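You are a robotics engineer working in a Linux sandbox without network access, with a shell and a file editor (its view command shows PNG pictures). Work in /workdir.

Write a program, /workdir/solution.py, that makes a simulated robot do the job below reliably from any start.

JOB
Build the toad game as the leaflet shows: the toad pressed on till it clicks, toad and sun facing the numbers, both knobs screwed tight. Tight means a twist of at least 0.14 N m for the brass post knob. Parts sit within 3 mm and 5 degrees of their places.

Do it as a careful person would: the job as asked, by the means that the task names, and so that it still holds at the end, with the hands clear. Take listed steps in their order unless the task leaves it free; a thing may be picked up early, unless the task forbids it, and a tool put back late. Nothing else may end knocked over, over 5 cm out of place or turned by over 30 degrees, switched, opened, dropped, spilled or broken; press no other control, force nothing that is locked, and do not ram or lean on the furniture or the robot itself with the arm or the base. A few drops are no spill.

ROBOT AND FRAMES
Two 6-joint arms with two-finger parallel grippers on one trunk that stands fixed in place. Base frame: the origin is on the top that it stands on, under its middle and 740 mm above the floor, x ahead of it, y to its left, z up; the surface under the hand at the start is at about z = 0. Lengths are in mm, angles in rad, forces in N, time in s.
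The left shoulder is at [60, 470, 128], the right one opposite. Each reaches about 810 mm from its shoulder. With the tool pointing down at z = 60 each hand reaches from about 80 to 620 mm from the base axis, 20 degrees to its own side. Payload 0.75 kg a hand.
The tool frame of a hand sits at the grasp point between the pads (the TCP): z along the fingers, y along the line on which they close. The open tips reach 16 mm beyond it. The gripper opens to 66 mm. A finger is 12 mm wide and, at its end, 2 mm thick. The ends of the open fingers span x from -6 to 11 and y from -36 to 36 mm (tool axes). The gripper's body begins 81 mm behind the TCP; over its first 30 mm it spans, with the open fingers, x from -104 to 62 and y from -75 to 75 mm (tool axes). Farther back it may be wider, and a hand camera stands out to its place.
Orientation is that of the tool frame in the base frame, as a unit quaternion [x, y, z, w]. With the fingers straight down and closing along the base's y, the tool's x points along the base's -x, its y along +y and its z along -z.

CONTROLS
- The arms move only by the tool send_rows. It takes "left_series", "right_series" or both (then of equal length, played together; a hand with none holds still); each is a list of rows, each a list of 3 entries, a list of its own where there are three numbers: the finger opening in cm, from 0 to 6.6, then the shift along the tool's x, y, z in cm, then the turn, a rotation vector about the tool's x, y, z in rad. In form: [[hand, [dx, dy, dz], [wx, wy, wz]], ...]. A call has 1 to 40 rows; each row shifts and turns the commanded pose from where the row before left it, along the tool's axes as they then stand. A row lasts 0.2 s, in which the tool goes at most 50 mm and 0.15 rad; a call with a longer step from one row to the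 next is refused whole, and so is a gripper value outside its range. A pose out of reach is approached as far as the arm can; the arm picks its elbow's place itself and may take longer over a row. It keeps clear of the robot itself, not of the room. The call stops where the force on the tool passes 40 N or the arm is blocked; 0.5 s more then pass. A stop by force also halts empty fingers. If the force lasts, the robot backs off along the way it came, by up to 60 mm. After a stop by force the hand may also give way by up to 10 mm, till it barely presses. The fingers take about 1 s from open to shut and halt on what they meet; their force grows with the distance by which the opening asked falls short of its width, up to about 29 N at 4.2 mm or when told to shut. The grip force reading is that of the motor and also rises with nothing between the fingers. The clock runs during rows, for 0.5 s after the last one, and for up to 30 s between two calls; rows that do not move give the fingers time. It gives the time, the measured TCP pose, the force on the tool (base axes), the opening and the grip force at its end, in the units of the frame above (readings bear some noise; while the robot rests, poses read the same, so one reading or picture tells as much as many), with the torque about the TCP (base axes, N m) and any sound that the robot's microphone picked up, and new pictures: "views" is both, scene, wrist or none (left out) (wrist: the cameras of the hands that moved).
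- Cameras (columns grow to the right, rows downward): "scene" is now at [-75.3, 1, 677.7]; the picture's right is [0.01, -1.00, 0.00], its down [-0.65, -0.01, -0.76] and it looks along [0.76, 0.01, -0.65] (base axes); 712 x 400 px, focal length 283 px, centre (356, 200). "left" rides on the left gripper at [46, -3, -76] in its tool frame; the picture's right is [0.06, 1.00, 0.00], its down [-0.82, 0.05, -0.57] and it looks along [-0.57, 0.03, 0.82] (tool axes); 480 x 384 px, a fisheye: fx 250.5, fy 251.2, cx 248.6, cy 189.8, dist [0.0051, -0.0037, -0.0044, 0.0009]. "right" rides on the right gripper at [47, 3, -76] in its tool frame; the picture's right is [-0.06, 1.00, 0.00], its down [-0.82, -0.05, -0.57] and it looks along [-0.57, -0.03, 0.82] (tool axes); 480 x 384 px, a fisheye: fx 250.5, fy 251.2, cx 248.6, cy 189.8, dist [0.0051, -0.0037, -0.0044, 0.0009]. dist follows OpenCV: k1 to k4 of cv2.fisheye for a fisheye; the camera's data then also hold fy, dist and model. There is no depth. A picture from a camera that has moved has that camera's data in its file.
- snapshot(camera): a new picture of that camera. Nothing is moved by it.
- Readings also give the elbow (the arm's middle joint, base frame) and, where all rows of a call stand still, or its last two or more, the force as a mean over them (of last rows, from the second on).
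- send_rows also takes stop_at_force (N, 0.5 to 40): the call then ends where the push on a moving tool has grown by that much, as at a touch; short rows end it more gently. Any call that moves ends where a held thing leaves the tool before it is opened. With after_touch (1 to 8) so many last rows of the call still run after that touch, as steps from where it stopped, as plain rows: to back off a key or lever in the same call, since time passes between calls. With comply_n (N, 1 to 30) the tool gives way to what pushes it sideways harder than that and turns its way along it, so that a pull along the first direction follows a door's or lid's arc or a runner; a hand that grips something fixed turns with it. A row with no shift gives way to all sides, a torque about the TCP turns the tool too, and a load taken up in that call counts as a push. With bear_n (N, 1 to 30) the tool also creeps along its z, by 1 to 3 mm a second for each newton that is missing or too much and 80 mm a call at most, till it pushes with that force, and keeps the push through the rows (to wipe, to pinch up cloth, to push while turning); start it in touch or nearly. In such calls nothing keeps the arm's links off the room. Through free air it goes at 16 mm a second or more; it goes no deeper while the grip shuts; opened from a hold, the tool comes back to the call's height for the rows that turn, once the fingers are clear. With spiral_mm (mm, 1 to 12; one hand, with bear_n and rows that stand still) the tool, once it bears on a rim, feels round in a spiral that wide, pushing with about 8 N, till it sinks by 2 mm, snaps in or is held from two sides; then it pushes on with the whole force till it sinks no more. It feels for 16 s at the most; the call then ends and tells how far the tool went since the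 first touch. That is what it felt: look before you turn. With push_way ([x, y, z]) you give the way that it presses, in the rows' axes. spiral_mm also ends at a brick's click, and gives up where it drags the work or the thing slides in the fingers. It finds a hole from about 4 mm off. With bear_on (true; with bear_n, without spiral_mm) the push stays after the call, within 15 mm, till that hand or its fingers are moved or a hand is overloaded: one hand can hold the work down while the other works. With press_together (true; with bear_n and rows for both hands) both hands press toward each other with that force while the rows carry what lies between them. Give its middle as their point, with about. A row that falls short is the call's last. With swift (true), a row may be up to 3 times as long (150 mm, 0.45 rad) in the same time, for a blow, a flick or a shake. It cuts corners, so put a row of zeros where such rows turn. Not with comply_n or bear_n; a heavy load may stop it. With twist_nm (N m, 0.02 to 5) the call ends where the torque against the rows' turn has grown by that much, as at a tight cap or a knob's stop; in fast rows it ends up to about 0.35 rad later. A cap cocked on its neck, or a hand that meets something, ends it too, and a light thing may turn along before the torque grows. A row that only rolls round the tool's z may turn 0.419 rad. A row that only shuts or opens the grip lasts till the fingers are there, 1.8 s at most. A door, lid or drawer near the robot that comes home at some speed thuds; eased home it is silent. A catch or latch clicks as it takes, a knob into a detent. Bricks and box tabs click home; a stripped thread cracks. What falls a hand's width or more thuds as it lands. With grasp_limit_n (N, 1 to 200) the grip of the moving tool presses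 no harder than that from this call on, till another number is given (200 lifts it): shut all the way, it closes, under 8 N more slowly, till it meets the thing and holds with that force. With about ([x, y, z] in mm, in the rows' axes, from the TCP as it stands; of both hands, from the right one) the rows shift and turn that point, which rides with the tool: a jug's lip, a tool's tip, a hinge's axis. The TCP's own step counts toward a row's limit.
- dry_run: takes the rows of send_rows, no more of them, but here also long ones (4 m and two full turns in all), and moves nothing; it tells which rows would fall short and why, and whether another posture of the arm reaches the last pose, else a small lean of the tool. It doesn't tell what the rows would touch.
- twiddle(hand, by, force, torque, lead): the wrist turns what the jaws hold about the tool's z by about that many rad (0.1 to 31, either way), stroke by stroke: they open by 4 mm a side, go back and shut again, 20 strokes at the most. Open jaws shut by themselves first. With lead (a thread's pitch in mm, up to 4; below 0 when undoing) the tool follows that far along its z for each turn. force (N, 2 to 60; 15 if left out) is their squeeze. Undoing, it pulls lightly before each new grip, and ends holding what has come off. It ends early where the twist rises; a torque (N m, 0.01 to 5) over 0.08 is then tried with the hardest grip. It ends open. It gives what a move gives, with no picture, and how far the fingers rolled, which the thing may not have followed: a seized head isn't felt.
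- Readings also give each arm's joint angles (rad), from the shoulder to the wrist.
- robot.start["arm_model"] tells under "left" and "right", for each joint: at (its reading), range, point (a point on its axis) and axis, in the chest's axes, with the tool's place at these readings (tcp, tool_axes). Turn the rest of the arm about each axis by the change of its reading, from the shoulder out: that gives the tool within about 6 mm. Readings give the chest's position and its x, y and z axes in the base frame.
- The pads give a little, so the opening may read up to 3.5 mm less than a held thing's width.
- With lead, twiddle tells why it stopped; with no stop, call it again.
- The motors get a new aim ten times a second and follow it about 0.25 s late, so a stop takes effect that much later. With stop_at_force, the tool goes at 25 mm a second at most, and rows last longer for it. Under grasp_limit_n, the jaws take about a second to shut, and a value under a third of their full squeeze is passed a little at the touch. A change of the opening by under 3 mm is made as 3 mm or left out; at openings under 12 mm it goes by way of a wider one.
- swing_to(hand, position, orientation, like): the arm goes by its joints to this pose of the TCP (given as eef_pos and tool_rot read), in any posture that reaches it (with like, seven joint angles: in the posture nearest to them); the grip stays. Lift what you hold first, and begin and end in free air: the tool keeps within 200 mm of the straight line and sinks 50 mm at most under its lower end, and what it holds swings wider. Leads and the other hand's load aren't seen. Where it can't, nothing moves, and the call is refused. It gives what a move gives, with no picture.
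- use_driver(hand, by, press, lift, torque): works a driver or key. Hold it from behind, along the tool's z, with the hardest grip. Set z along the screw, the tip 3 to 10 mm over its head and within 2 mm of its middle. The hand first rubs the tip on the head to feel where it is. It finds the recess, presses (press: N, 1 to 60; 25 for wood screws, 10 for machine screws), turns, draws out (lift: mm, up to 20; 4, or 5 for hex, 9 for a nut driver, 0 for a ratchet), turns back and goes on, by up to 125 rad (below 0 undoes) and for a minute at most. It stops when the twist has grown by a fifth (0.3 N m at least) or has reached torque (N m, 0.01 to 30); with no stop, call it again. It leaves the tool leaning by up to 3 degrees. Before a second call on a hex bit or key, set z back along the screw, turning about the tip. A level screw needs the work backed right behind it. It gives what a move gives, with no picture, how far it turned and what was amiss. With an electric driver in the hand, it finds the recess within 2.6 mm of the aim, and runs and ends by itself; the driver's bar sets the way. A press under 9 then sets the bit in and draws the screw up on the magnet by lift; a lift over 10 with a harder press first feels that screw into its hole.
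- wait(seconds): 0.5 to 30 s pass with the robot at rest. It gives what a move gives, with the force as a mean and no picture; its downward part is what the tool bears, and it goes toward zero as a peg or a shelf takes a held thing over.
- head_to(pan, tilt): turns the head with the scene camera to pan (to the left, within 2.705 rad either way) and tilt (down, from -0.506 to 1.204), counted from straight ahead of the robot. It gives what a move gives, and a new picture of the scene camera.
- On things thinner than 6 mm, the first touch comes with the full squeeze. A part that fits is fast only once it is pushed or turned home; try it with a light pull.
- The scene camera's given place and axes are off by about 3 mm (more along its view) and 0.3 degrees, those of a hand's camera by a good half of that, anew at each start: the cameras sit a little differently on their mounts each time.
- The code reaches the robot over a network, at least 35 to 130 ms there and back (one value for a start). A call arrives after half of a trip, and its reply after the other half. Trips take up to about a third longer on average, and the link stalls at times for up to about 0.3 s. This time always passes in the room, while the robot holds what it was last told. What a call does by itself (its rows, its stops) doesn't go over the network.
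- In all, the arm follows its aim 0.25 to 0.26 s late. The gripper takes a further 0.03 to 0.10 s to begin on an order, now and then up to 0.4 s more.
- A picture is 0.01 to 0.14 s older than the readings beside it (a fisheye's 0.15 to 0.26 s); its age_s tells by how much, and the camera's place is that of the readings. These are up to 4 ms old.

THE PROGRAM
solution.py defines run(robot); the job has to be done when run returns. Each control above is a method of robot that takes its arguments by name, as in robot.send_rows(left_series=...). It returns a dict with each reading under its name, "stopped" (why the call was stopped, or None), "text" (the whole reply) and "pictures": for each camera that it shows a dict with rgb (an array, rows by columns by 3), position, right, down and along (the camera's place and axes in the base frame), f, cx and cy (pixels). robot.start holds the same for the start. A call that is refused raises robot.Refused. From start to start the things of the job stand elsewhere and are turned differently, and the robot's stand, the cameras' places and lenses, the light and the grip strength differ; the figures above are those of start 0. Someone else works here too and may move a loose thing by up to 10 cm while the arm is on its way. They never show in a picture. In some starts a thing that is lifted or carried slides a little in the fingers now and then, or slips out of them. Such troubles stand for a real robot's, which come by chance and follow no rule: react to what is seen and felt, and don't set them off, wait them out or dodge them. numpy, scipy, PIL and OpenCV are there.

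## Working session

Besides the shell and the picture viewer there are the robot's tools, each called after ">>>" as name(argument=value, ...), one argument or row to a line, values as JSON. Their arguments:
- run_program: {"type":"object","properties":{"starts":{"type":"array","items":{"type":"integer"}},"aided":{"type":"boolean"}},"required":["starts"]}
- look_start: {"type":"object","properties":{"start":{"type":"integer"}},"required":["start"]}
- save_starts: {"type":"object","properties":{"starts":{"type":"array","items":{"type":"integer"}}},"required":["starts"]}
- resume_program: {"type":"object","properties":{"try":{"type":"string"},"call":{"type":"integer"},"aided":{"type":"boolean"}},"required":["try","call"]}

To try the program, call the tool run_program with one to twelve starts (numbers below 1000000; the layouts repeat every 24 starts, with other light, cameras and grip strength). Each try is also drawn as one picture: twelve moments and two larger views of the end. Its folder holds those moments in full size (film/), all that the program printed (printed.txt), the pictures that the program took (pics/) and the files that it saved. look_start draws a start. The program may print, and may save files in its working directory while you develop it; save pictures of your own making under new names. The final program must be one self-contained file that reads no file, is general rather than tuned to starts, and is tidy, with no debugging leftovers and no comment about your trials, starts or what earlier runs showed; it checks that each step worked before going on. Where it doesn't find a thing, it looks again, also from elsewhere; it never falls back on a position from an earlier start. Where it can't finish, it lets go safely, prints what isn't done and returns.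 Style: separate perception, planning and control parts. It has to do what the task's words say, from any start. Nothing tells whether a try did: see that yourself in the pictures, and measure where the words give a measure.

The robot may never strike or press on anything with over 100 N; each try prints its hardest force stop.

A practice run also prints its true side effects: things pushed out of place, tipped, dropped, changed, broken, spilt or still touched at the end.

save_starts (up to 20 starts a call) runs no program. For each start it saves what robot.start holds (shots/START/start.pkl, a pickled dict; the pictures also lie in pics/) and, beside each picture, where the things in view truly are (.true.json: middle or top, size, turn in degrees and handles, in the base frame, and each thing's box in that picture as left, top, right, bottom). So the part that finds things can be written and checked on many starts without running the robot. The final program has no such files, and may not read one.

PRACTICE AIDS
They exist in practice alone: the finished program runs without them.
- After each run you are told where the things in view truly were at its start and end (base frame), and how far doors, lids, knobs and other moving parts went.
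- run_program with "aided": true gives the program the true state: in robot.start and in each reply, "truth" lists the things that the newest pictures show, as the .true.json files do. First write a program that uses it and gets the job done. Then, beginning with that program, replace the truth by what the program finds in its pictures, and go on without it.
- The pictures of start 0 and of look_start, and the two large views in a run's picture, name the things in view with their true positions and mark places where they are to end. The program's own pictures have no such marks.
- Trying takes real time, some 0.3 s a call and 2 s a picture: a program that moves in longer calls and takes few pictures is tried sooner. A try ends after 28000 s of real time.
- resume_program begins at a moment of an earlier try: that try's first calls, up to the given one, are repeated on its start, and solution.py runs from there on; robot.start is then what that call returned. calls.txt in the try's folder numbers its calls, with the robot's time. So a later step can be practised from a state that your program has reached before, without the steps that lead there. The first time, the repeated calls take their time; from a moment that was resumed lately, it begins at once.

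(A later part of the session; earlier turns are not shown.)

>>> run_program(
  starts=[1007,1008,1009,1010,1011,1012],
  aided=false,
)

```text
start 1007: the program ran to its end; ended at 1926 s after 1339 calls; force stops 0; side effects: none; picture: runs/066_start1007/film.png
truly, at the start (base frame, mm): toad game cabinet middle [471.0, -44.0, 59.0], turned 166.0 degrees; cream sun board middle [398.0, 269.0, 58.0], turned 87.0 degrees; red side board middle [444.0, 266.0, 32.0], turned 87.0 degrees; red side board middle [490.0, 264.0, 32.0], turned 87.0 degrees; pale divider middle [536.0, 261.0, 28.0], turned 87.0 degrees; pale divider middle [582.0, 259.0, 28.0], turned 87.0 degrees; green deck middle [470.0, -345.0, 40.0], turned 90.0 degrees; yellow paddle wheel middle [615.0, -345.0, 16.0], turned 90.0 degrees; chrome bridge middle [632.0, 196.0, 23.0], turned 87.0 degrees; chrome bridge middle [675.0, 333.0, 22.0], turned -56.0 degrees; brass toad middle [619.0, -263.0, 34.0], turned 90.0 degrees; toad game leaflet middle [197.0, -9.0, 133.0], turned 91.0 degrees; grey parts tray middle [520.0, -345.0, 12.0], turned 90.0 degrees
truly, at the end (base frame, mm): toad game cabinet middle [429.0, -41.0, 59.0], turned 89.0 degrees; cream sun board middle [330.0, -40.0, 119.0], turned 89.0 degrees; red side board middle [431.0, 81.0, 93.0], turned 179.0 degrees; red side board middle [427.0, -163.0, 93.0], turned -1.0 degrees; pale divider middle [430.0, -7.0, 33.0], turned 179.0 degrees; pale divider middle [427.0, -77.0, 33.0], turned -1.0 degrees; green deck middle [430.0, -40.0, 75.0], turned 89.0 degrees; yellow paddle wheel middle [474.0, -42.0, 84.0], turned 89.0 degrees; chrome bridge middle [474.0, -111.0, 84.0], turned 89.0 degrees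; chrome bridge middle [476.0, 29.0, 84.0], turned -91.0 degrees; brass toad middle [403.0, -40.0, 95.0], turned 90.0 degrees; brass post knob middle [331.0, 85.0, 115.0], turned -158.0 degrees; brass post knob middle [326.0, -164.0, 115.0], turned -105.0 degrees; grey parts tray middle [520.0, -345.0, 12.0], turned 90.0 degrees; grey parts tray middle [522.0, 271.0, 10.0], turned 88.0 degrees
Built in: divider.
Built in: divider.
Built in: deck.
The toad has clicked.
Built in: toad.
Built in: wheel.
Trouble: the bridge is not where it was.
Built in: bridge.
Built in: bridge.
Built in: sun board.
Built in: side board.
Built in: side board.
The knob stands a twist of 0.25 N m.
The knob stands a twist of 0.26 N m.
Built in: knob.
The knob stands a twist of 0.21 N m.
The knob stands a twist of 0.26 N m.
Built in: knob.
The toad game is built.

start 1008: the program ran to its end; ended at 1685 s after 1287 calls; force stops 0; side effects: none; picture: runs/066_start1008/film.png
truly, at the start (base frame, mm): toad game cabinet middle [525.0, 2.0, 59.0], turned 90.0 degrees; cream sun board middle [357.0, 319.0, 58.0], turned 83.0 degrees; red side board middle [402.0, 314.0, 32.0], turned 83.0 degrees; red side board middle [448.0, 309.0, 32.0], turned 83.0 degrees; pale divider middle [494.0, 303.0, 28.0], turned 83.0 degrees; pale divider middle [539.0, 298.0, 28.0], turned 83.0 degrees; green deck middle [433.0, -282.0, 40.0], turned 89.0 degrees; yellow paddle wheel middle [578.0, -283.0, 16.0], turned 89.0 degrees; chrome bridge middle [585.0, 232.0, 23.0], turned 83.0 degrees; chrome bridge middle [627.0, 351.0, 22.0], turned -53.0 degrees; brass toad middle [582.0, -202.0, 34.0], turned 89.0 degrees; brass post knob middle [498.0, -455.0, 9.0], turned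 142.0 degrees; brass post knob middle [621.0, -445.0, 9.0], turned -131.0 degrees; grey parts tray middle [483.0, -283.0, 12.0], turned 89.0 degrees; toad game leaflet middle [171.0, 116.0, 133.0], turned 94.0 degrees
truly, at the end (base frame, mm): toad game cabinet middle [428.0, 11.0, 59.0], turned 90.0 degrees; cream sun board middle [329.0, 11.0, 119.0], turned 90.0 degrees; red side board middle [428.0, 133.0, 93.0], turned 0.0 degrees; red side board middle [429.0, -111.0, 93.0], turned 0.0 degrees; pale divider middle [429.0, 46.0, 33.0], turned -180.0 degrees; green deck middle [429.0, 12.0, 75.0], turned 90.0 degrees; yellow paddle wheel middle [474.0, 12.0, 84.0], turned 90.0 degrees; chrome bridge middle [474.0, -57.0, 84.0], turned 91.0 degrees; chrome bridge middle [474.0, 82.0, 84.0], turned -90.0 degrees; brass toad middle [403.0, 12.0, 95.0], turned 91.0 degrees; brass post knob middle [328.0, -114.0, 115.0], turned 120.0 degrees; brass post knob middle [327.0, 135.0, 115.0], turned 17.0 degrees; grey parts tray middle [477.0, 305.0, 10.0], turned 83.0 degrees; grey parts tray middle [483.0, -282.0, 12.0], turned 89.0 degrees; toad game leaflet middle [171.0, 116.0, 133.0], turned 94.0 degrees
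Built in: divider.
Built in: divider.
Built in: deck.
The toad has clicked.
Built in: toad.
Built in: wheel.
Built in: bridge.
Built in: bridge.
Built in: sun board.
Built in: side board.
Built in: side board.
The knob stands a twist of 0.22 N m.
The knob stands a twist of 0.30 N m.
Built in: knob.
Trouble: the knob is not where it was.
The knob stands a twist of 0.24 N m.
The knob stands a twist of 0.31 N m.
Built in: knob.
The toad game is built.

start 1009: the program ran to its end; ended at 1672 s after 1264 calls; force stops 0; side effects: none; picture: runs/066_start1009/film.png
truly, at the start (base frame, mm): toad game cabinet middle [514.0, -55.0, 59.0], turned -85.0 degrees; cream sun board middle [398.0, 255.0, 58.0], turned 90.0 degrees; red side board middle [444.0, 255.0, 32.0], turned 90.0 degrees; red side board middle [490.0, 255.0, 32.0], turned 90.0 degrees; pale divider middle [536.0, 255.0, 28.0], turned 90.0 degrees; pale divider middle [582.0, 255.0, 28.0], turned 90.0 degrees; green deck middle [470.0, -345.0, 40.0], turned 90.0 degrees; yellow paddle wheel middle [641.0, -325.0, 16.0], turned 19.0 degrees; chrome bridge middle [635.0, 195.0, 23.0], turned 90.0 degrees; chrome bridge middle [688.0, 287.0, 18.0], turned 79.0 degrees; brass toad middle [619.0, -263.0, 34.0], turned 90.0 degrees; brass post knob middle [590.0, -445.0, 14.0], turned 90.0 degrees; brass post knob middle [511.0, -502.0, 9.0], turned -95.0 degrees; toad game leaflet middle [194.0, -53.0, 133.0], turned 83.0 degrees; grey parts tray middle [520.0, -345.0, 12.0], turned 90.0 degrees; grey parts tray middle [520.0, 255.0, 10.0], turned 90.0 degrees
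truly, at the end (base frame, mm): toad game cabinet middle [432.0, -49.0, 59.0], turned 88.0 degrees; cream sun board middle [333.0, -45.0, 119.0], turned 88.0 degrees; red side board middle [436.0, 73.0, 93.0], turned 178.0 degrees; red side board middle [427.0, -171.0, 93.0], turned -2.0 degrees; pale divider middle [430.0, -84.0, 33.0], turned -2.0 degrees; green deck middle [432.0, -48.0, 75.0], turned 88.0 degrees; yellow paddle wheel middle [477.0, -49.0, 84.0], turned 88.0 degrees; chrome bridge middle [479.0, 21.0, 84.0], turned 88.0 degrees; chrome bridge middle [475.0, -119.0, 84.0], turned 88.0 degrees; brass toad middle [406.0, -47.0, 95.0], turned 86.0 degrees; brass post knob middle [336.0, 79.0, 115.0], turned 172.0 degrees; brass post knob middle [327.0, -170.0, 115.0], turned -110.0 degrees; grey parts tray middle [523.0, -350.0, 12.0], turned 90.0 degrees; grey parts tray middle [519.0, 258.0, 10.0], turned 90.0 degrees
Built in: divider.
Built in: divider.
Built in: deck.
The toad has clicked.
Built in: toad.
Built in: wheel.
Built in: bridge.
Built in: bridge.
Built in: sun board.
Built in: side board.
Built in: side board.
The knob stands a twist of 0.27 N m.
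The knob stands a twist of 0.25 N m.
Built in: knob.
The knob stands a twist of 0.29 N m.
The knob stands a twist of 0.27 N m.
Built in: knob.
The toad game is built.

start 1010: the program ran to its end; ended at 2116 s after 1553 calls; force stops 0; side effects: none; picture: runs/066_start1010/film.png
truly, at the start (base frame, mm): toad game cabinet middle [575.0, -43.0, 59.0], turned -158.0 degrees; cream sun board middle [398.0, 255.0, 58.0], turned 90.0 degrees; red side board middle [444.0, 255.0, 32.0], turned 90.0 degrees; red side board middle [490.0, 255.0, 32.0], turned 90.0 degrees; pale divider middle [536.0, 255.0, 28.0], turned 90.0 degrees; pale divider middle [582.0, 255.0, 28.0], turned 90.0 degrees; green deck middle [473.0, -341.0, 40.0], turned 90.0 degrees; yellow paddle wheel middle [531.0, -498.0, 11.0], turned 0.0 degrees; chrome bridge middle [635.0, 195.0, 23.0], turned 90.0 degrees; chrome bridge middle [633.0, 328.0, 23.0], turned -157.0 degrees; brass toad middle [621.0, -259.0, 34.0], turned 90.0 degrees; brass post knob middle [652.0, -502.0, 9.0], turned -54.0 degrees; brass post knob middle [613.0, -354.0, 14.0], turned 178.0 degrees
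truly, at the end (base frame, mm): toad game cabinet middle [462.0, -44.0, 59.0], turned 90.0 degrees; cream sun board middle [363.0, -42.0, 119.0], turned 90.0 degrees; red side board middle [463.0, 79.0, 93.0], turned 180.0 degrees; red side board middle [461.0, -166.0, 93.0], turned 0.0 degrees; green deck middle [463.0, -43.0, 75.0], turned 90.0 degrees; yellow paddle wheel middle [508.0, -43.0, 84.0], turned 90.0 degrees; chrome bridge middle [508.0, -112.0, 84.0], turned 90.0 degrees; chrome bridge middle [508.0, 27.0, 84.0], turned 90.0 degrees; brass toad middle [437.0, -43.0, 95.0], turned 89.0 degrees; brass post knob middle [362.0, 81.0, 115.0], turned -104.0 degrees; brass post knob middle [361.0, -168.0, 115.0], turned 119.0 degrees; grey parts tray middle [523.0, -341.0, 12.0], turned 90.0 degrees; grey parts tray middle [523.0, 279.0, 10.0], turned 91.0 degrees; toad game leaflet middle [224.0, -128.0, 133.0], turned 81.0 degrees
Built in: divider.
Built in: divider.
Built in: deck.
The toad has clicked.
Built in: toad.
Built in: wheel.
Built in: bridge.
Built in: bridge.
Built in: sun board.
Built in: side board.
Built in: side board.
The knob stands a twist of 0.24 N m.
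The knob stands a twist of 0.23 N m.
Built in: knob.
The knob stands a twist of 0.22 N m.
The knob stands a twist of 0.24 N m.
Built in: knob.
The toad game is built.

start 1011: the program ran to its end; ended at 2051 s after 1444 calls; force stops 0; side effects: none; picture: runs/066_start1011/film.png
truly, at the start (base frame, mm): toad game cabinet middle [524.0, -44.0, 59.0], turned 80.0 degrees; cream sun board middle [398.0, 253.0, 58.0], turned 92.0 degrees; red side board middle [444.0, 254.0, 32.0], turned 92.0 degrees; red side board middle [490.0, 256.0, 32.0], turned 92.0 degrees; pale divider middle [536.0, 257.0, 28.0], turned 92.0 degrees; pale divider middle [582.0, 259.0, 28.0], turned 92.0 degrees; green deck middle [470.0, -345.0, 40.0], turned 90.0 degrees; yellow paddle wheel middle [636.0, -505.0, 11.0], turned -24.0 degrees; chrome bridge middle [637.0, 201.0, 23.0], turned 92.0 degrees; chrome bridge middle [633.0, 338.0, 23.0], turned 96.0 degrees; brass toad middle [619.0, -263.0, 34.0], turned 90.0 degrees; brass post knob middle [590.0, -445.0, 14.0], turned 90.0 degrees; brass post knob middle [633.0, -337.0, 14.0], turned -85.0 degrees; toad game leaflet middle [202.0, -52.0, 133.0], turned 91.0 degrees; grey parts tray middle [520.0, 257.0, 10.0], turned 92.0 degrees; grey parts tray middle [520.0, -345.0, 12.0], turned 90.0 degrees
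truly, at the end (base frame, mm): toad game cabinet middle [425.0, -48.0, 59.0], turned 89.0 degrees; cream sun board middle [327.0, -45.0, 119.0], turned 89.0 degrees; red side board middle [428.0, 74.0, 93.0], turned 179.0 degrees; red side board middle [423.0, -169.0, 93.0], turned -1.0 degrees; pale divider middle [425.0, -82.0, 33.0], turned -1.0 degrees; green deck middle [426.0, -47.0, 75.0], turned 89.0 degrees; yellow paddle wheel middle [471.0, -48.0, 84.0], turned 89.0 degrees; chrome bridge middle [470.0, -118.0, 84.0], turned 89.0 degrees; chrome bridge middle [472.0, 22.0, 84.0], turned 89.0 degrees; brass toad middle [400.0, -47.0, 95.0], turned 90.0 degrees; brass post knob middle [322.0, -170.0, 115.0], turned 73.0 degrees; brass post knob middle [327.0, 79.0, 115.0], turned -64.0 degrees; grey parts tray middle [520.0, -345.0, 12.0], turned 90.0 degrees; grey parts tray middle [520.0, 257.0, 10.0], turned 92.0 degrees
Built in: divider.
Built in: divider.
Built in: deck.
The toad has clicked.
Built in: toad.
Built in: wheel.
Built in: bridge.
Built in: bridge.
Built in: sun board.
Built in: side board.
Built in: side board.
The knob stands a twist of 0.23 N m.
The knob stands a twist of 0.25 N m.
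Built in: knob.
The knob stands a twist of 0.23 N m.
The knob stands a twist of 0.28 N m.
Built in: knob.
The toad game is built.

start 1012: the program ran to its end; ended at 1277 s after 860 calls; force stops 0; side effects: none; picture: runs/066_start1012/film.png
truly, at the start (base frame, mm): toad game cabinet middle [577.0, 57.0, 59.0], turned -85.0 degrees; cream sun board middle [398.0, 355.0, 58.0], turned 90.0 degrees; red side board middle [444.0, 355.0, 32.0], turned 90.0 degrees; red side board middle [490.0, 355.0, 32.0], turned 90.0 degrees; pale divider middle [536.0, 355.0, 28.0], turned 90.0 degrees; pale divider middle [582.0, 355.0, 28.0], turned 90.0 degrees; green deck middle [470.0, -245.0, 40.0], turned 90.0 degrees; yellow paddle wheel middle [616.0, -283.0, 16.0], turned -71.0 degrees; chrome bridge middle [635.0, 295.0, 23.0], turned 90.0 degrees; chrome bridge middle [717.0, 344.0, 7.0], turned 75.0 degrees; brass toad middle [619.0, -163.0, 34.0], turned 90.0 degrees; brass post knob middle [590.0, -345.0, 14.0], turned 90.0 degrees; brass post knob middle [539.0, -396.0, 9.0], turned -7.0 degrees; toad game leaflet middle [195.0, 38.0, 133.0], turned 79.0 degrees; grey parts tray middle [520.0, -245.0, 12.0], turned 90.0 degrees; grey parts tray middle [520.0, 355.0, 10.0], turned 90.0 degrees
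truly, at the end (base frame, mm): toad game cabinet middle [440.0, 58.0, 59.0], turned 89.0 degrees; cream sun board middle [398.0, 356.0, 58.0], turned 90.0 degrees; red side board middle [444.0, 356.0, 32.0], turned 90.0 degrees; red side board middle [490.0, 356.0, 32.0], turned 90.0 degrees; pale divider middle [441.0, 23.0, 33.0], turned 179.0 degrees; green deck middle [441.0, 58.0, 75.0], turned 89.0 degrees; yellow paddle wheel middle [486.0, 57.0, 84.0], turned -91.0 degrees; chrome bridge middle [488.0, 127.0, 84.0], turned 89.0 degrees; chrome bridge middle [606.0, 36.0, 7.0], turned -88.0 degrees; brass toad middle [415.0, 58.0, 95.0], turned 89.0 degrees; brass post knob middle [316.0, 299.0, 9.0], turned 116.0 degrees; brass post knob middle [539.0, -398.0, 9.0], turned -9.0 degrees; grey parts tray middle [520.0, 357.0, 10.0], turned 90.0 degrees; grey parts tray middle [523.0, -255.0, 12.0], turned 90.0 degrees
Built in: divider.
Built in: divider.
Built in: deck.
Trouble: the toad sits askew in the hand.
The toad has clicked.
Built in: toad.
Built in: wheel.
Built in: bridge.
Trouble: the bridge slipped out of the left hand.
Trouble: the bridge lies where no hand gets at it.
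Trouble: the bridge lies where no hand gets at it.
Trouble: the bridge lies where no hand gets at it.
Trouble: the bridge lies where no hand gets at it.
Trouble: the bridge lies where no hand gets at it.
Trouble: the bridge lies where no hand gets at it.
Trouble: the bridge lies where no hand gets at it.
Trouble: the bridge lies where no hand gets at it.
Trouble: the bridge lies where no hand gets at it.
Stopped: there were too many troubles with one step.
Not done: 1 x bridge, 1 x sun board, 2 x side board, 2 x knob.
```

```bash
cd /workdir; cat /tmp/pm.py; ls runs/066_start1012/pics | tail -70 | tr '\n' ' '; tail -3 runs/066_start1012/calls.txt
```

```text
import cv2,glob,sys,numpy as np
run=sys.argv[1]; cols=int(sys.argv[2]); w=int(sys.argv[3]); fs=glob.glob(f'/workdir/runs/{run}/pics/*.png'); num=lambda f:int(f.split('/')[-1].split('_')[0])
sel=[]
for a in sys.argv[4:]:
    lo,hi=map(int,a.split('-')) if '-' in a else (int(a),int(a)); sel+=sorted((f for f in fs if lo<=num(f)<=hi),key=num)
ims=[]
for f in sel:
    im=cv2.resize((255*(cv2.imread(f)/255.)**0.8).astype(np.uint8),(w,w*4//5),interpolation=cv2.INTER_AREA); cv2.putText(im,f.split('/')[-1][:-4],(4,16),0,0.55,(0,255,0),2); ims.append(im)
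while len(ims)%cols: ims.append(ims[0]*0)
cv2.imwrite('/workdir/view/a.png',np.vstack([np.hstack(ims[i:i+cols]) for i in range(0,len(ims),cols)])); print(len(sel))
806_left.json 806_left.png 808_right.json 808_right.png 816_left.json 816_left.png 817_right.json 817_right.png 818_scene.json 818_scene.png 822_left.json 822_left.png 825_left.json 825_left.png 833_left.json 833_left.png 840_scene.json 840_scene.png 844_left.json 844_left.png 847_left.json 847_left.png 848_scene.json 848_scene.png 851_left.json 851_left.png 854_left.json 854_left.png 855_scene.json 855_scene.png 858_left.json 858_left.png 861_left.json 861_left.png 862_scene.json 862_scene.png 865_left.json 865_left.png 868_left.json 868_left.png 869_scene.json 869_scene.png 872_left.json 872_left.png 875_left.json 875_left.png 876_scene.json 876_scene.png 879_left.json 879_left.png 882_left.json 882_left.png 883_scene.json 883_scene.png 886_left.json 886_left.png 889_left.json 889_left.png 890_scene.json 890_scene.png 893_left.json 893_left.png 896_left.json 896_left.png 897_scene.json 897_scene.png 900_left.json 900_left.png 903_left.json 903_left.png 856 1263.6 s wait
857 1263.7 s snapshot
858 1276.6 s send_rows
```

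View /workdir/runs/066_start1012/film.png

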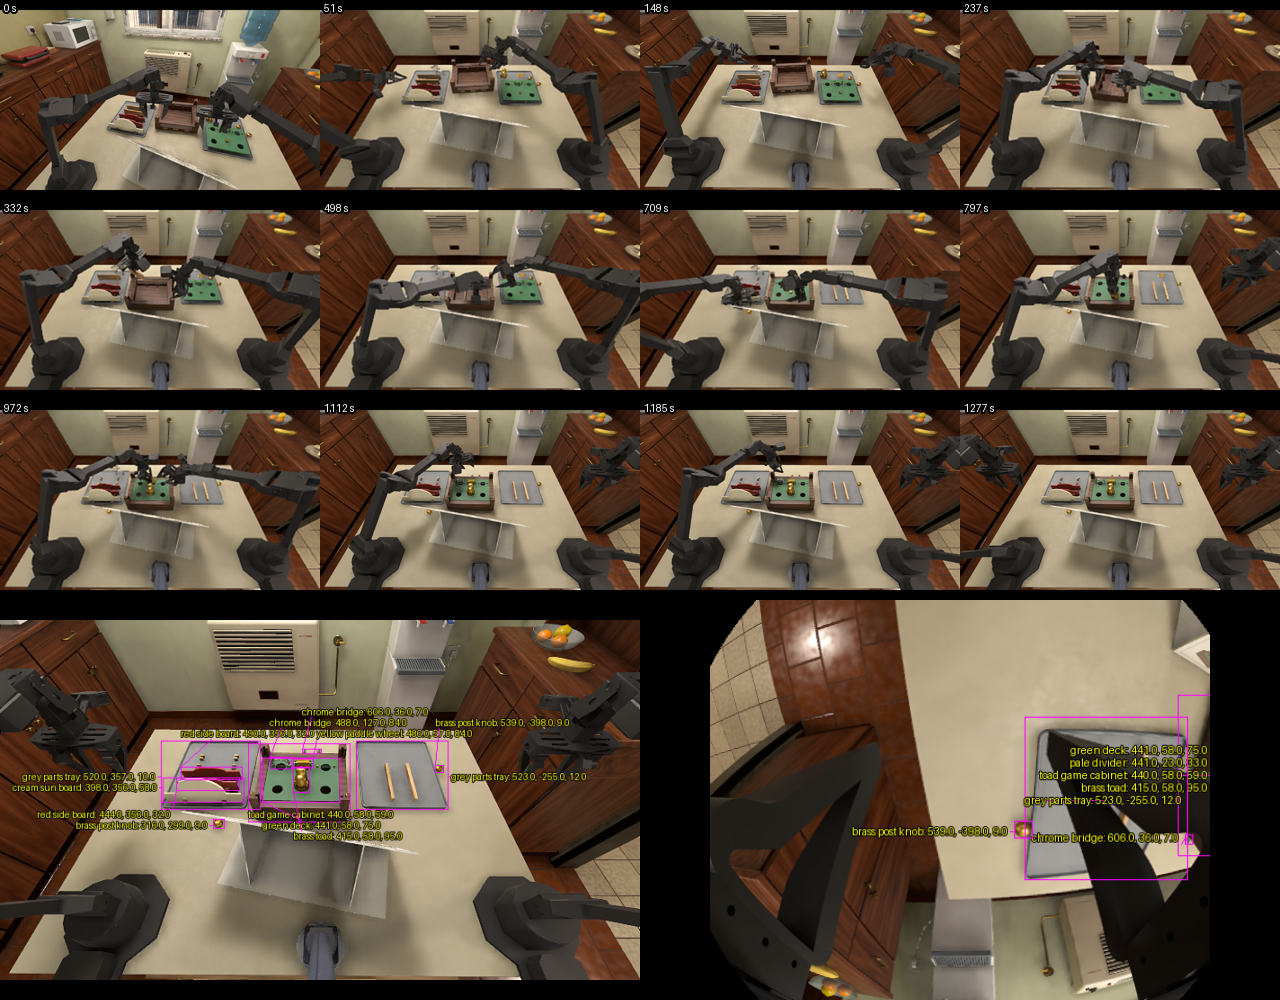

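```bash
cd /workdir; ls; ls runs | tail -15; cmp solution.py /tmp/final_v2.py && echo same; wc -l src/*; nproc
```

```text
pics
runs
shots
solution.py
src
start0
tools
view
063_start1005
063_start1006
064_start295
064_start296
064_start297
064_start298
064_start301
064_start303
065_start296
066_start1007
066_start1008
066_start1009
066_start1010
066_start1011
066_start1012
same
   305 src/a_geometry.py
   208 src/b_models.py
   390 src/c_vision.py
   374 src/d_scene.py
   150 src/e_kinematics.py
   238 src/f_planner.py
   265 src/g_routes.py
   313 src/h_station.py
   560 src/i_skills.py
   123 src/j_job.py
  2926 total
2
```

```bash
cd /workdir; cat src/g_routes.py
```

```text
Grasp = collections.namedtuple("Grasp", "pose width gape cost")
Hold = collections.namedtuple("Hold", "arm grasp")
Route = collections.namedtuple("Route", "cost hold way target taker", defaults=[None])


def pinches(places, yaws_deg, tilts_deg):
    """Tool poses that pinch from above at places: the line of closing is y turned by a yaw, and the hand leans about it."""
    return combos(places, turn(EZ, np.multiply(yaws_deg, DEG)), turn(EY, math.pi + np.multiply(tilts_deg, DEG)), shift(*-PAD))


def board_pinches(shape):
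    """Pinches on a board's faces, along its upper and lower edge, and across it for when it lies flat."""
    yaws = (0, 180)[:3 - len(shape.symmetries)]
    reach = shape.high[0] - 17
    for x in np.linspace(-reach, reach, 9):
        top = 200 - shape.hit(np.array([x, 0, 200.0]), -EZ[None])[0]
        yield pinches(shift(x, 0, top - 12), yaws, span(-75, 75, 15)), 6.0, 20.0, abs(x) / 80
        yield pinches(shift(x, 0, 12), yaws, span(90, 270, 30)), 6.0, 20.0, abs(x) / 80 + 1
        if top < 56 and abs(x) < 1 or top < 41:
            for face in SIGNS:
                lying = shift(x, 4.5 * face, top / 2) @ turn(EX, -face * math.pi / 2)
                yield pinches(lying, yaws, (0, 20, -20)), top, 16.0, abs(x) / 40 + 2


def part_pinches(kind):
    """Families of pinches on a thing: poses, width, spare opening, cost."""
    if kind == "deck":
        for z, cost in ((17.2, 0), (19, 1.5)):
            yield pinches(shift(0, 30, z), (0, 180), span(-30, 30, 7.5)), 14.0, 18.0, cost
    elif kind == "toad":
        for z, cost in ((11.5, 0), (14, 0.3)):
            for skew in (0, 12, -12, 24, -24):
                yield pinches(shift(z=z), (90 + skew, 270 + skew), span(-40, 40, 10)), 45.2, 20.0, cost + abs(skew) / 8
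        for skew in (0, 20, -20, 40, -40, 55, -55):
            yield pinches(shift(z=12.5), (90 + skew, 270 + skew), span(-60, 60, 15)), 45.2, 20.0, 2.5 + abs(skew) / 12
        for place, width, cost in (((0, 7, 22.5), 45.6, 4), ((0, -15, 47), 31.2, 8)):
            yield pinches(shift(*place), (90, 270), span(-60, 60, 15)), width, 18.0, cost
    elif kind == "wheel":
        for z, roll, cost in ((11, 0, 0), (13, 0, 0.5), (15, 0, 1.5), (14, 12, 2.5), (14, -12, 2.5)):
            yield pinches(shift(z=z) @ turn(EX, roll * DEG), 0, span(-40, 40, 10)), 21.6, 18.0, cost
        yield pinches(shift(z=WHEEL_HUB_Z) @ turn(EX, math.pi / 4) @ shift(z=11), (0, 180), span(-20, 20, 10)), 2.8, 13.0, 2
        yield pinches(combos(shift(28.5, 0, WHEEL_HUB_Z), turns(EX, 15, -45, 30), shift(z=2)), (0, 180), span(-60, 60, 20)), 4.4, 10.0, 5
    elif kind == "knob":
        for z, spare, cost in ((9.5, 16, 0), (11.5, 16, 0.5), (13.5, 9, 3), (15, 9, 6)):
            yield pinches(shift(z=z), 0, span(-50, 50, 10)) @ shift(PAD[0]), 25.4, spare, cost
        yield pinches(shift(z=5), 0, span(60, 300, 30)), 25.4, 16.0, 2
        yield pinches(shift(z=9.3) @ turn(EX, math.pi / 2), (0, 180), (0, 30, -30)), 18.7, 16.0, 3
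    elif kind == "bridge":
        yield pinches(shift(z=33), 0, span(-50, 50, 10)), 11.8, 18.0, 0
        for roll in (15, -15, 28, -28, 40, -40):
            yield pinches(shift(z=33) @ turn(EX, roll * DEG), 0, span(-30, 30, 15)), 12.0, 18.0, (roll / 15) ** 2
        for side, back in itertools.product(SIGNS, (2.5, 5.5)):
            foot = shift(26 * side, 0, 6.4)
            yield combos(foot, turns(EY, 20), pinches(shift(z=back), 0, 0)), 14.7, 16.0, 1.5 + back / 5
            yield combos(foot, turns(EZ, 45, -45, 45), turns(EX, 15, -150, 150), pinches(shift(z=back), 90, 0)), 14.7, 14.0, 1.5 + back / 5
    else:
        yield from board_pinches(SHAPES[kind])


@functools.cache
def grasps_of(kind):
    """The ways to take a thing, but for its symmetries, in which the open hand gets to it untouched."""
    grasps, shape = [], SHAPES[kind]
    for poses, width, spare, cost in part_pinches(kind):
        gape = min(width + spare, OPEN)
        balls = np.vstack([BODY_BALLS, finger_balls(width + (8 if kind == "toad" else 3))])
        for T in poses:
            if min(np.min(shape.depth(apply(T @ shift(z=-back), balls[:, :3])) - balls[:, 3]) for back in (0, 10, 20)) > -0.5:
                grasps.append(Grasp(T, width, gape, cost))
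    return grasps


def tight_grasps(kind, random):
    """Many grasps for a thing in a tight spot: a little off the usual ones, and with the fingers less open.

    A leaning board may also be taken aslant to its faces, for the fingers set it straight as they shut.
    """
    usual, grasps = grasps_of(kind), []
    for k in random.integers(len(usual), size=18000 // len(SHAPES[kind].symmetries)):
        T, width, gape, cost = usual[k]
        slant = 0.56 if kind in RACKS and width < 10 else 0.14
        step = random.uniform((-2, 0, -3.5, -slant, -0.26, -0.14), (2, 0, 0, slant, 0.26, 0.14))
        gape = min(width + 10, gape) if abs(step[3]) < 0.15 else gape + 2
        grasps.append(Grasp(T @ shift(*PAD) @ step_pose(step) @ shift(*-PAD), width, gape, cost + 12 * norm(step[[3, 5]])))
    return grasps


def strain(postures):
    """How awkward postures are: near the joints' ends, or stretched out."""
    room = np.minimum(postures - JOINT_LOW, JOINT_HIGH - postures)
    return np.sum(np.exp(-room / 0.12), axis=-1) + 3 * np.exp(-room[..., 2] / 0.25)


def awkwardness(kind, grasp):
    """How ill a grasp suits the fitting of an upright thing."""
    lever, lean = norm(apply(grasp.pose, PAD)[:2]), math.acos(np.clip(-grasp.pose[2, 2], -1, 1))
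    if kind == "knob":
        return 0.0 if lean < 7 * DEG and norm(apply(grasp.pose, PAD * EZ)[:2]) < 3 else math.inf
    return lever / 12 * (kind != "deck") + (lean / (25 * DEG)) ** 2


def hindrance(kind, grasp):
    """How ill a grasp suits a further leg; it is worst if a small thing cannot be set down with it."""
    tips = finger_balls(grasp.gape)
    grounded = np.min(apply(grasp.pose, tips[:, :3])[:, 2] - tips[:, 3]) < 0.6 or grasp.pose[2, 2] > -0.4
    return 4 * (1 + grasp.pose[2, 2]) + 12 * (grounded and kind in SMALL)


class Router:
    """Finds the cheapest way of a thing to its goal: in one hand, by way of a resting place, or from hand to hand."""
    REST_COST, HANDOVER_COST, DETOUR_COST = 7.0, 7.0, 14.0

    def __init__(self, planner, thing, grasps=None):
        self.planner, self.thing, self.arms, self.obstacles = planner, thing, planner.arms, planner.obstacles(without=[thing])
        self.grasps = list(grasps or grasps_of(thing.kind))
        if thing.held:
            width = thing.carrier.width
            self.grasps.append(Grasp(inv(thing.in_hand), width, min(width + 14, OPEN), 0.0))
        self.poses = np.array([grasp.pose for grasp in self.grasps])
        self.symmetries = np.array(thing.shape.symmetries)
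        self.takes = np.array([grasp.cost for grasp in self.grasps], float)
        for failed in thing.failed_grasps:
            unlike = np.linalg.norm((self.symmetries[:, None] @ self.poses - failed) * (20, 20, 20, 1), axis=(2, 3)).min(0)
            self.takes += 5 * np.exp(-(unlike / 8) ** 2)
        self.retakes = np.where(np.arange(len(self.grasps)) < len(self.grasps) - thing.held, self.takes, np.inf)

    def holds(self, T, rise, checked=True):
        """For the thing at a pose, by arm and grasp: what it costs to be there, and which symmetry does best."""
        tools = combos(T, self.symmetries, self.poses)
        gapes = np.tile([grasp.gape for grasp in self.grasps], len(self.symmetries))
        margins = np.tile(np.where(self.retakes < np.inf, 1.0, -GRAZE), len(self.symmetries))
        costs = np.full((2, len(tools)), np.inf)
        down = np.flatnonzero(tools[:, 2, 2] < -0.4)
        stages = np.array([tools[down], tools[down] @ shift(z=-BACK_OFF), moved(tools[down], rise * EZ)])
        for arm, cost in zip(self.arms, costs):
            postures = arm.linkage.joints(stages)
            sound = np.abs(postures - postures[0]).max(axis=(0, 2)) < 0.8
            cost[down[sound]] = strain(postures[:, sound]).max(0) + 2 * (1 + tools[down[sound], 2, 2])
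            for gape in set(gapes[down[sound]]) if checked else ():
                figure, mine = Figure(arm.linkage, gape), sound & (gapes[down] == gape)
                gaps = self.obstacles.gaps(figure.centres(postures[0, mine]), figure.radii)
                tips = figure.radii < 2.6
                gap = np.minimum(gaps[:, tips].min(1) + 0.5, gaps[:, ~tips].min(1))
                free = gap > margins[down[mine]]
                gap[free] = np.minimum(gap[free], self.obstacles.clearance(figure, postures[1, mine][free]) - 2)
                cost[down[mine]] += np.where(gap > margins[down[mine]], 5 * np.exp(-gap.clip(0) / 2.5), np.inf)
        costs = costs.reshape(2, len(self.symmetries), -1)
        return costs.min(1), costs.argmin(1)

    def hold(self, a, g, symmetry):
        grasp = self.grasps[g]
        return Hold(self.arms[a], grasp._replace(pose=self.symmetries[symmetry] @ grasp.pose))

    def rests(self):
        """Upright poses on flat ground with room all round."""
        shape, xs, ys, cell, poses = self.thing.shape, (290, 660), (-400, 400), 2.5, []
        if self.thing.kind not in SMALL:
            return []
        grid = grid_poses(xs, ys, cell)[:, :3, 3]
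        grid[:, 2] = self.planner.scene.ground(grid)[0]
        heights = self.obstacles.floor(grid).reshape(len(span(*xs, cell)), -1)
        level = (ndimage.morphological_gradient(heights, 2) < 1) & (np.abs(heights - grid[:, 2].reshape(heights.shape)) < 1)
        distances = cell * ndimage.distance_transform_edt(np.pad(level, 1))[1:-1, 1:-1]
        for yaw in np.eye(4)[None] if self.thing.kind == "knob" else turns(EZ, 45, 0, 359 / min(len(shape.symmetries), 2)):
            outline = np.unique(np.round(apply(yaw, shape_balls(shape)[:, :3])[:, :2] / cell).astype(int), axis=0)
            room = np.min([np.roll(distances, -offset, (0, 1)) for offset in outline], axis=0).ravel()
            spots = grid[room > 4][np.argsort((np.abs(grid[:, 1]) + grid[:, 0] - 4 * np.minimum(room, 14))[room > 4])]
            while len(spots):
                poses.append(moved(yaw, spots[0]))
                spots = spots[np.linalg.norm(spots - spots[0], axis=1) > 10 + 0.12 * abs(spots[0, 1]) + 24 * (spots[0, 2] < 30)]
        return poses

    def by_rest(self, starts, ends):
        """By arm and grasp: the cost of going on by way of a resting place, and that place."""
        def onward(T, checked):
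            costs, symmetries = self.holds(T, LIFT, checked)
            return costs + self.REST_COST + np.min(costs + self.retakes + ends), symmetries

        best, places = np.full(ends.shape, np.inf), np.zeros((*ends.shape, 4, 4))
        hopes = [(np.min(starts + onward(T, False)[0]), T) for T in self.rests()]
        for hope, T in sorted(hopes, key=lambda pair: pair[0])[:60]:
            if hope >= np.min(starts + best):
                break
            costs, symmetries = onward(T, True)
            better = costs < best
            best[better], places[better] = costs[better], T @ self.symmetries[symmetries[better]]
        return best, places

    def apart(self, giver, taker):
        """Whether two hands can hold the thing together, and each can back off."""
        def balls(grasp):
            hand = np.vstack([BODY_BALLS, finger_balls(grasp.gape), finger_balls(grasp.width)])
            return apply(grasp.pose, hand[:, :3]), hand[:, 3], grasp.pose[:3, 2]

        (a, radii, way_a), (b, _, way_b) = balls(giver), balls(taker)
        needed = (radii + np.minimum(radii, 7))[:, None] + radii + np.minimum(radii, 7)
        return all(np.all(cdist(a - back_a * way_a, b - back_b * way_b) > needed) for back_a, back_b in ((0, 0), (25, 0), (0, 25)))

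    def meeting(self, giver, taker):
        """The cost and the pose at which the thing best passes from one hold to the other."""
        spins = np.array([pose(R) for R in Rotation.random(500, random_state=0).as_matrix()])
        spots = [shift(x, y, z) for x in (390, 470) for y in (-90, 0, 90) for z in (200, 270)]
        poses = combos(spots, np.vstack([turns(EZ, 10), spins]), shift(*-self.thing.shape.centre))
        costs, postures, figures = np.zeros(len(poses)), [], []
        for hold in (giver, taker):
            tools = poses @ hold.grasp.pose
            q = hold.arm.linkage.joints(np.array([tools, tools @ shift(z=-BACK_OFF)]))
            sound = np.abs(q[0] - q[1]).max(1) < 0.6
            costs += np.where(sound, strain(q).max(0) + 1.5 * (1 + tools[:, 2, 2]) + 0.4 * np.abs(q[0, :, 3]), np.inf)
            postures.append(q)
            figures.append(Figure(hold.arm.linkage, hold.grasp.gape, self.thing.shape, inv(hold.grasp.pose)))
        costs += poses[:, 2, 3] / 200
        for k in np.argsort(costs)[:40]:
            if costs[k] < np.inf and all(self.obstacles.clearance(figure, q[:, k]).min() > 25 for figure, q in zip(figures, postures)):
                a, b = (figure.centres(q[0, k])[:len(UPPER_BALLS) + len(FOREARM_BALLS)] for figure, q in zip(figures, postures))
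                if cdist(a, b).min() > 110:
                    return costs[k] / 2, poses[k]
        return np.inf, None

    def by_handover(self, starts, symmetries, ends):
        pairs = [(starts[a, i] + ends[1 - a, j], a, i, j) for a in (0, 1)
                 for i in np.flatnonzero(starts[a] < np.inf) for j in np.flatnonzero(ends[1 - a] < np.inf)]
        best, tried = Route(np.inf, None, None, None), 0
        for cost, a, i, j in sorted(pairs)[:6000]:
            if cost + self.HANDOVER_COST + 2 > best.cost or tried > 30:
                break
            giver = self.hold(a, i, symmetries[a, i])
            for taker in (self.hold(1 - a, j, k) for k in range(0, len(self.symmetries), len(self.symmetries) // 9 + 1)):
                if self.apart(giver.grasp, taker.grasp):
                    tried += 1
                    extra, T = self.meeting(giver, taker)
                    if cost + self.HANDOVER_COST + extra < best.cost:
                        best = Route(cost + self.HANDOVER_COST + extra, giver, "hand over", T, taker)
        return best

    def any_hold(self):
        """The cheapest hold on a thing that lies about, wherever it may lead; None if there is none."""
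        costs, symmetries = self.holds(self.thing.T, LIFT)
        a, g = np.unravel_index(np.argmin(costs + self.takes), costs.shape)
        return self.hold(a, g, symmetries[a, g]) if costs[a, g] < np.inf else None

    def route(self, goal, depth, last_way=None):
        """The hold to begin with and what to do with it next: fit the thing, rest it or hand it over; no way has no finite cost."""
        thing = self.thing
        if thing.held:
            starts, symmetries = np.full((2, len(self.grasps)), np.inf), np.zeros((2, len(self.grasps)), int)
            starts[self.arms.index(thing.carrier.arm), -1] = 0
        else:
            starts, symmetries = self.holds(thing.T, LIFT)
            starts += self.takes
        ends, turned = self.holds(goal, depth + 15)
        ends += [awkwardness(thing.kind, grasp) for grasp in self.grasps]

        def cheapest(way, costs, targets):
            a, g = np.unravel_index(np.argmin(starts + costs), costs.shape)
            return Route(starts[a, g] + costs[a, g], self.hold(a, g, symmetries[a, g]), way, targets[a, g])

        routes = [cheapest("fit", ends, goal @ self.symmetries[turned])]
        if routes[0].cost > starts.min() + ends.min() + self.REST_COST:
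            onward = self.DETOUR_COST + np.array([hindrance(thing.kind, grasp) for grasp in self.grasps])
            detours = np.minimum(ends, onward + np.minimum(ends.min(1, keepdims=True), self.DETOUR_COST))
            routes.append(cheapest("rest", *self.by_rest(starts, detours)))
            again = np.minimum(ends, detours + 2 * self.DETOUR_COST * (last_way == "hand over"))
            routes.append(self.by_handover(starts, symmetries, again + self.retakes))
        return min(routes, key=lambda route: route.cost)
```

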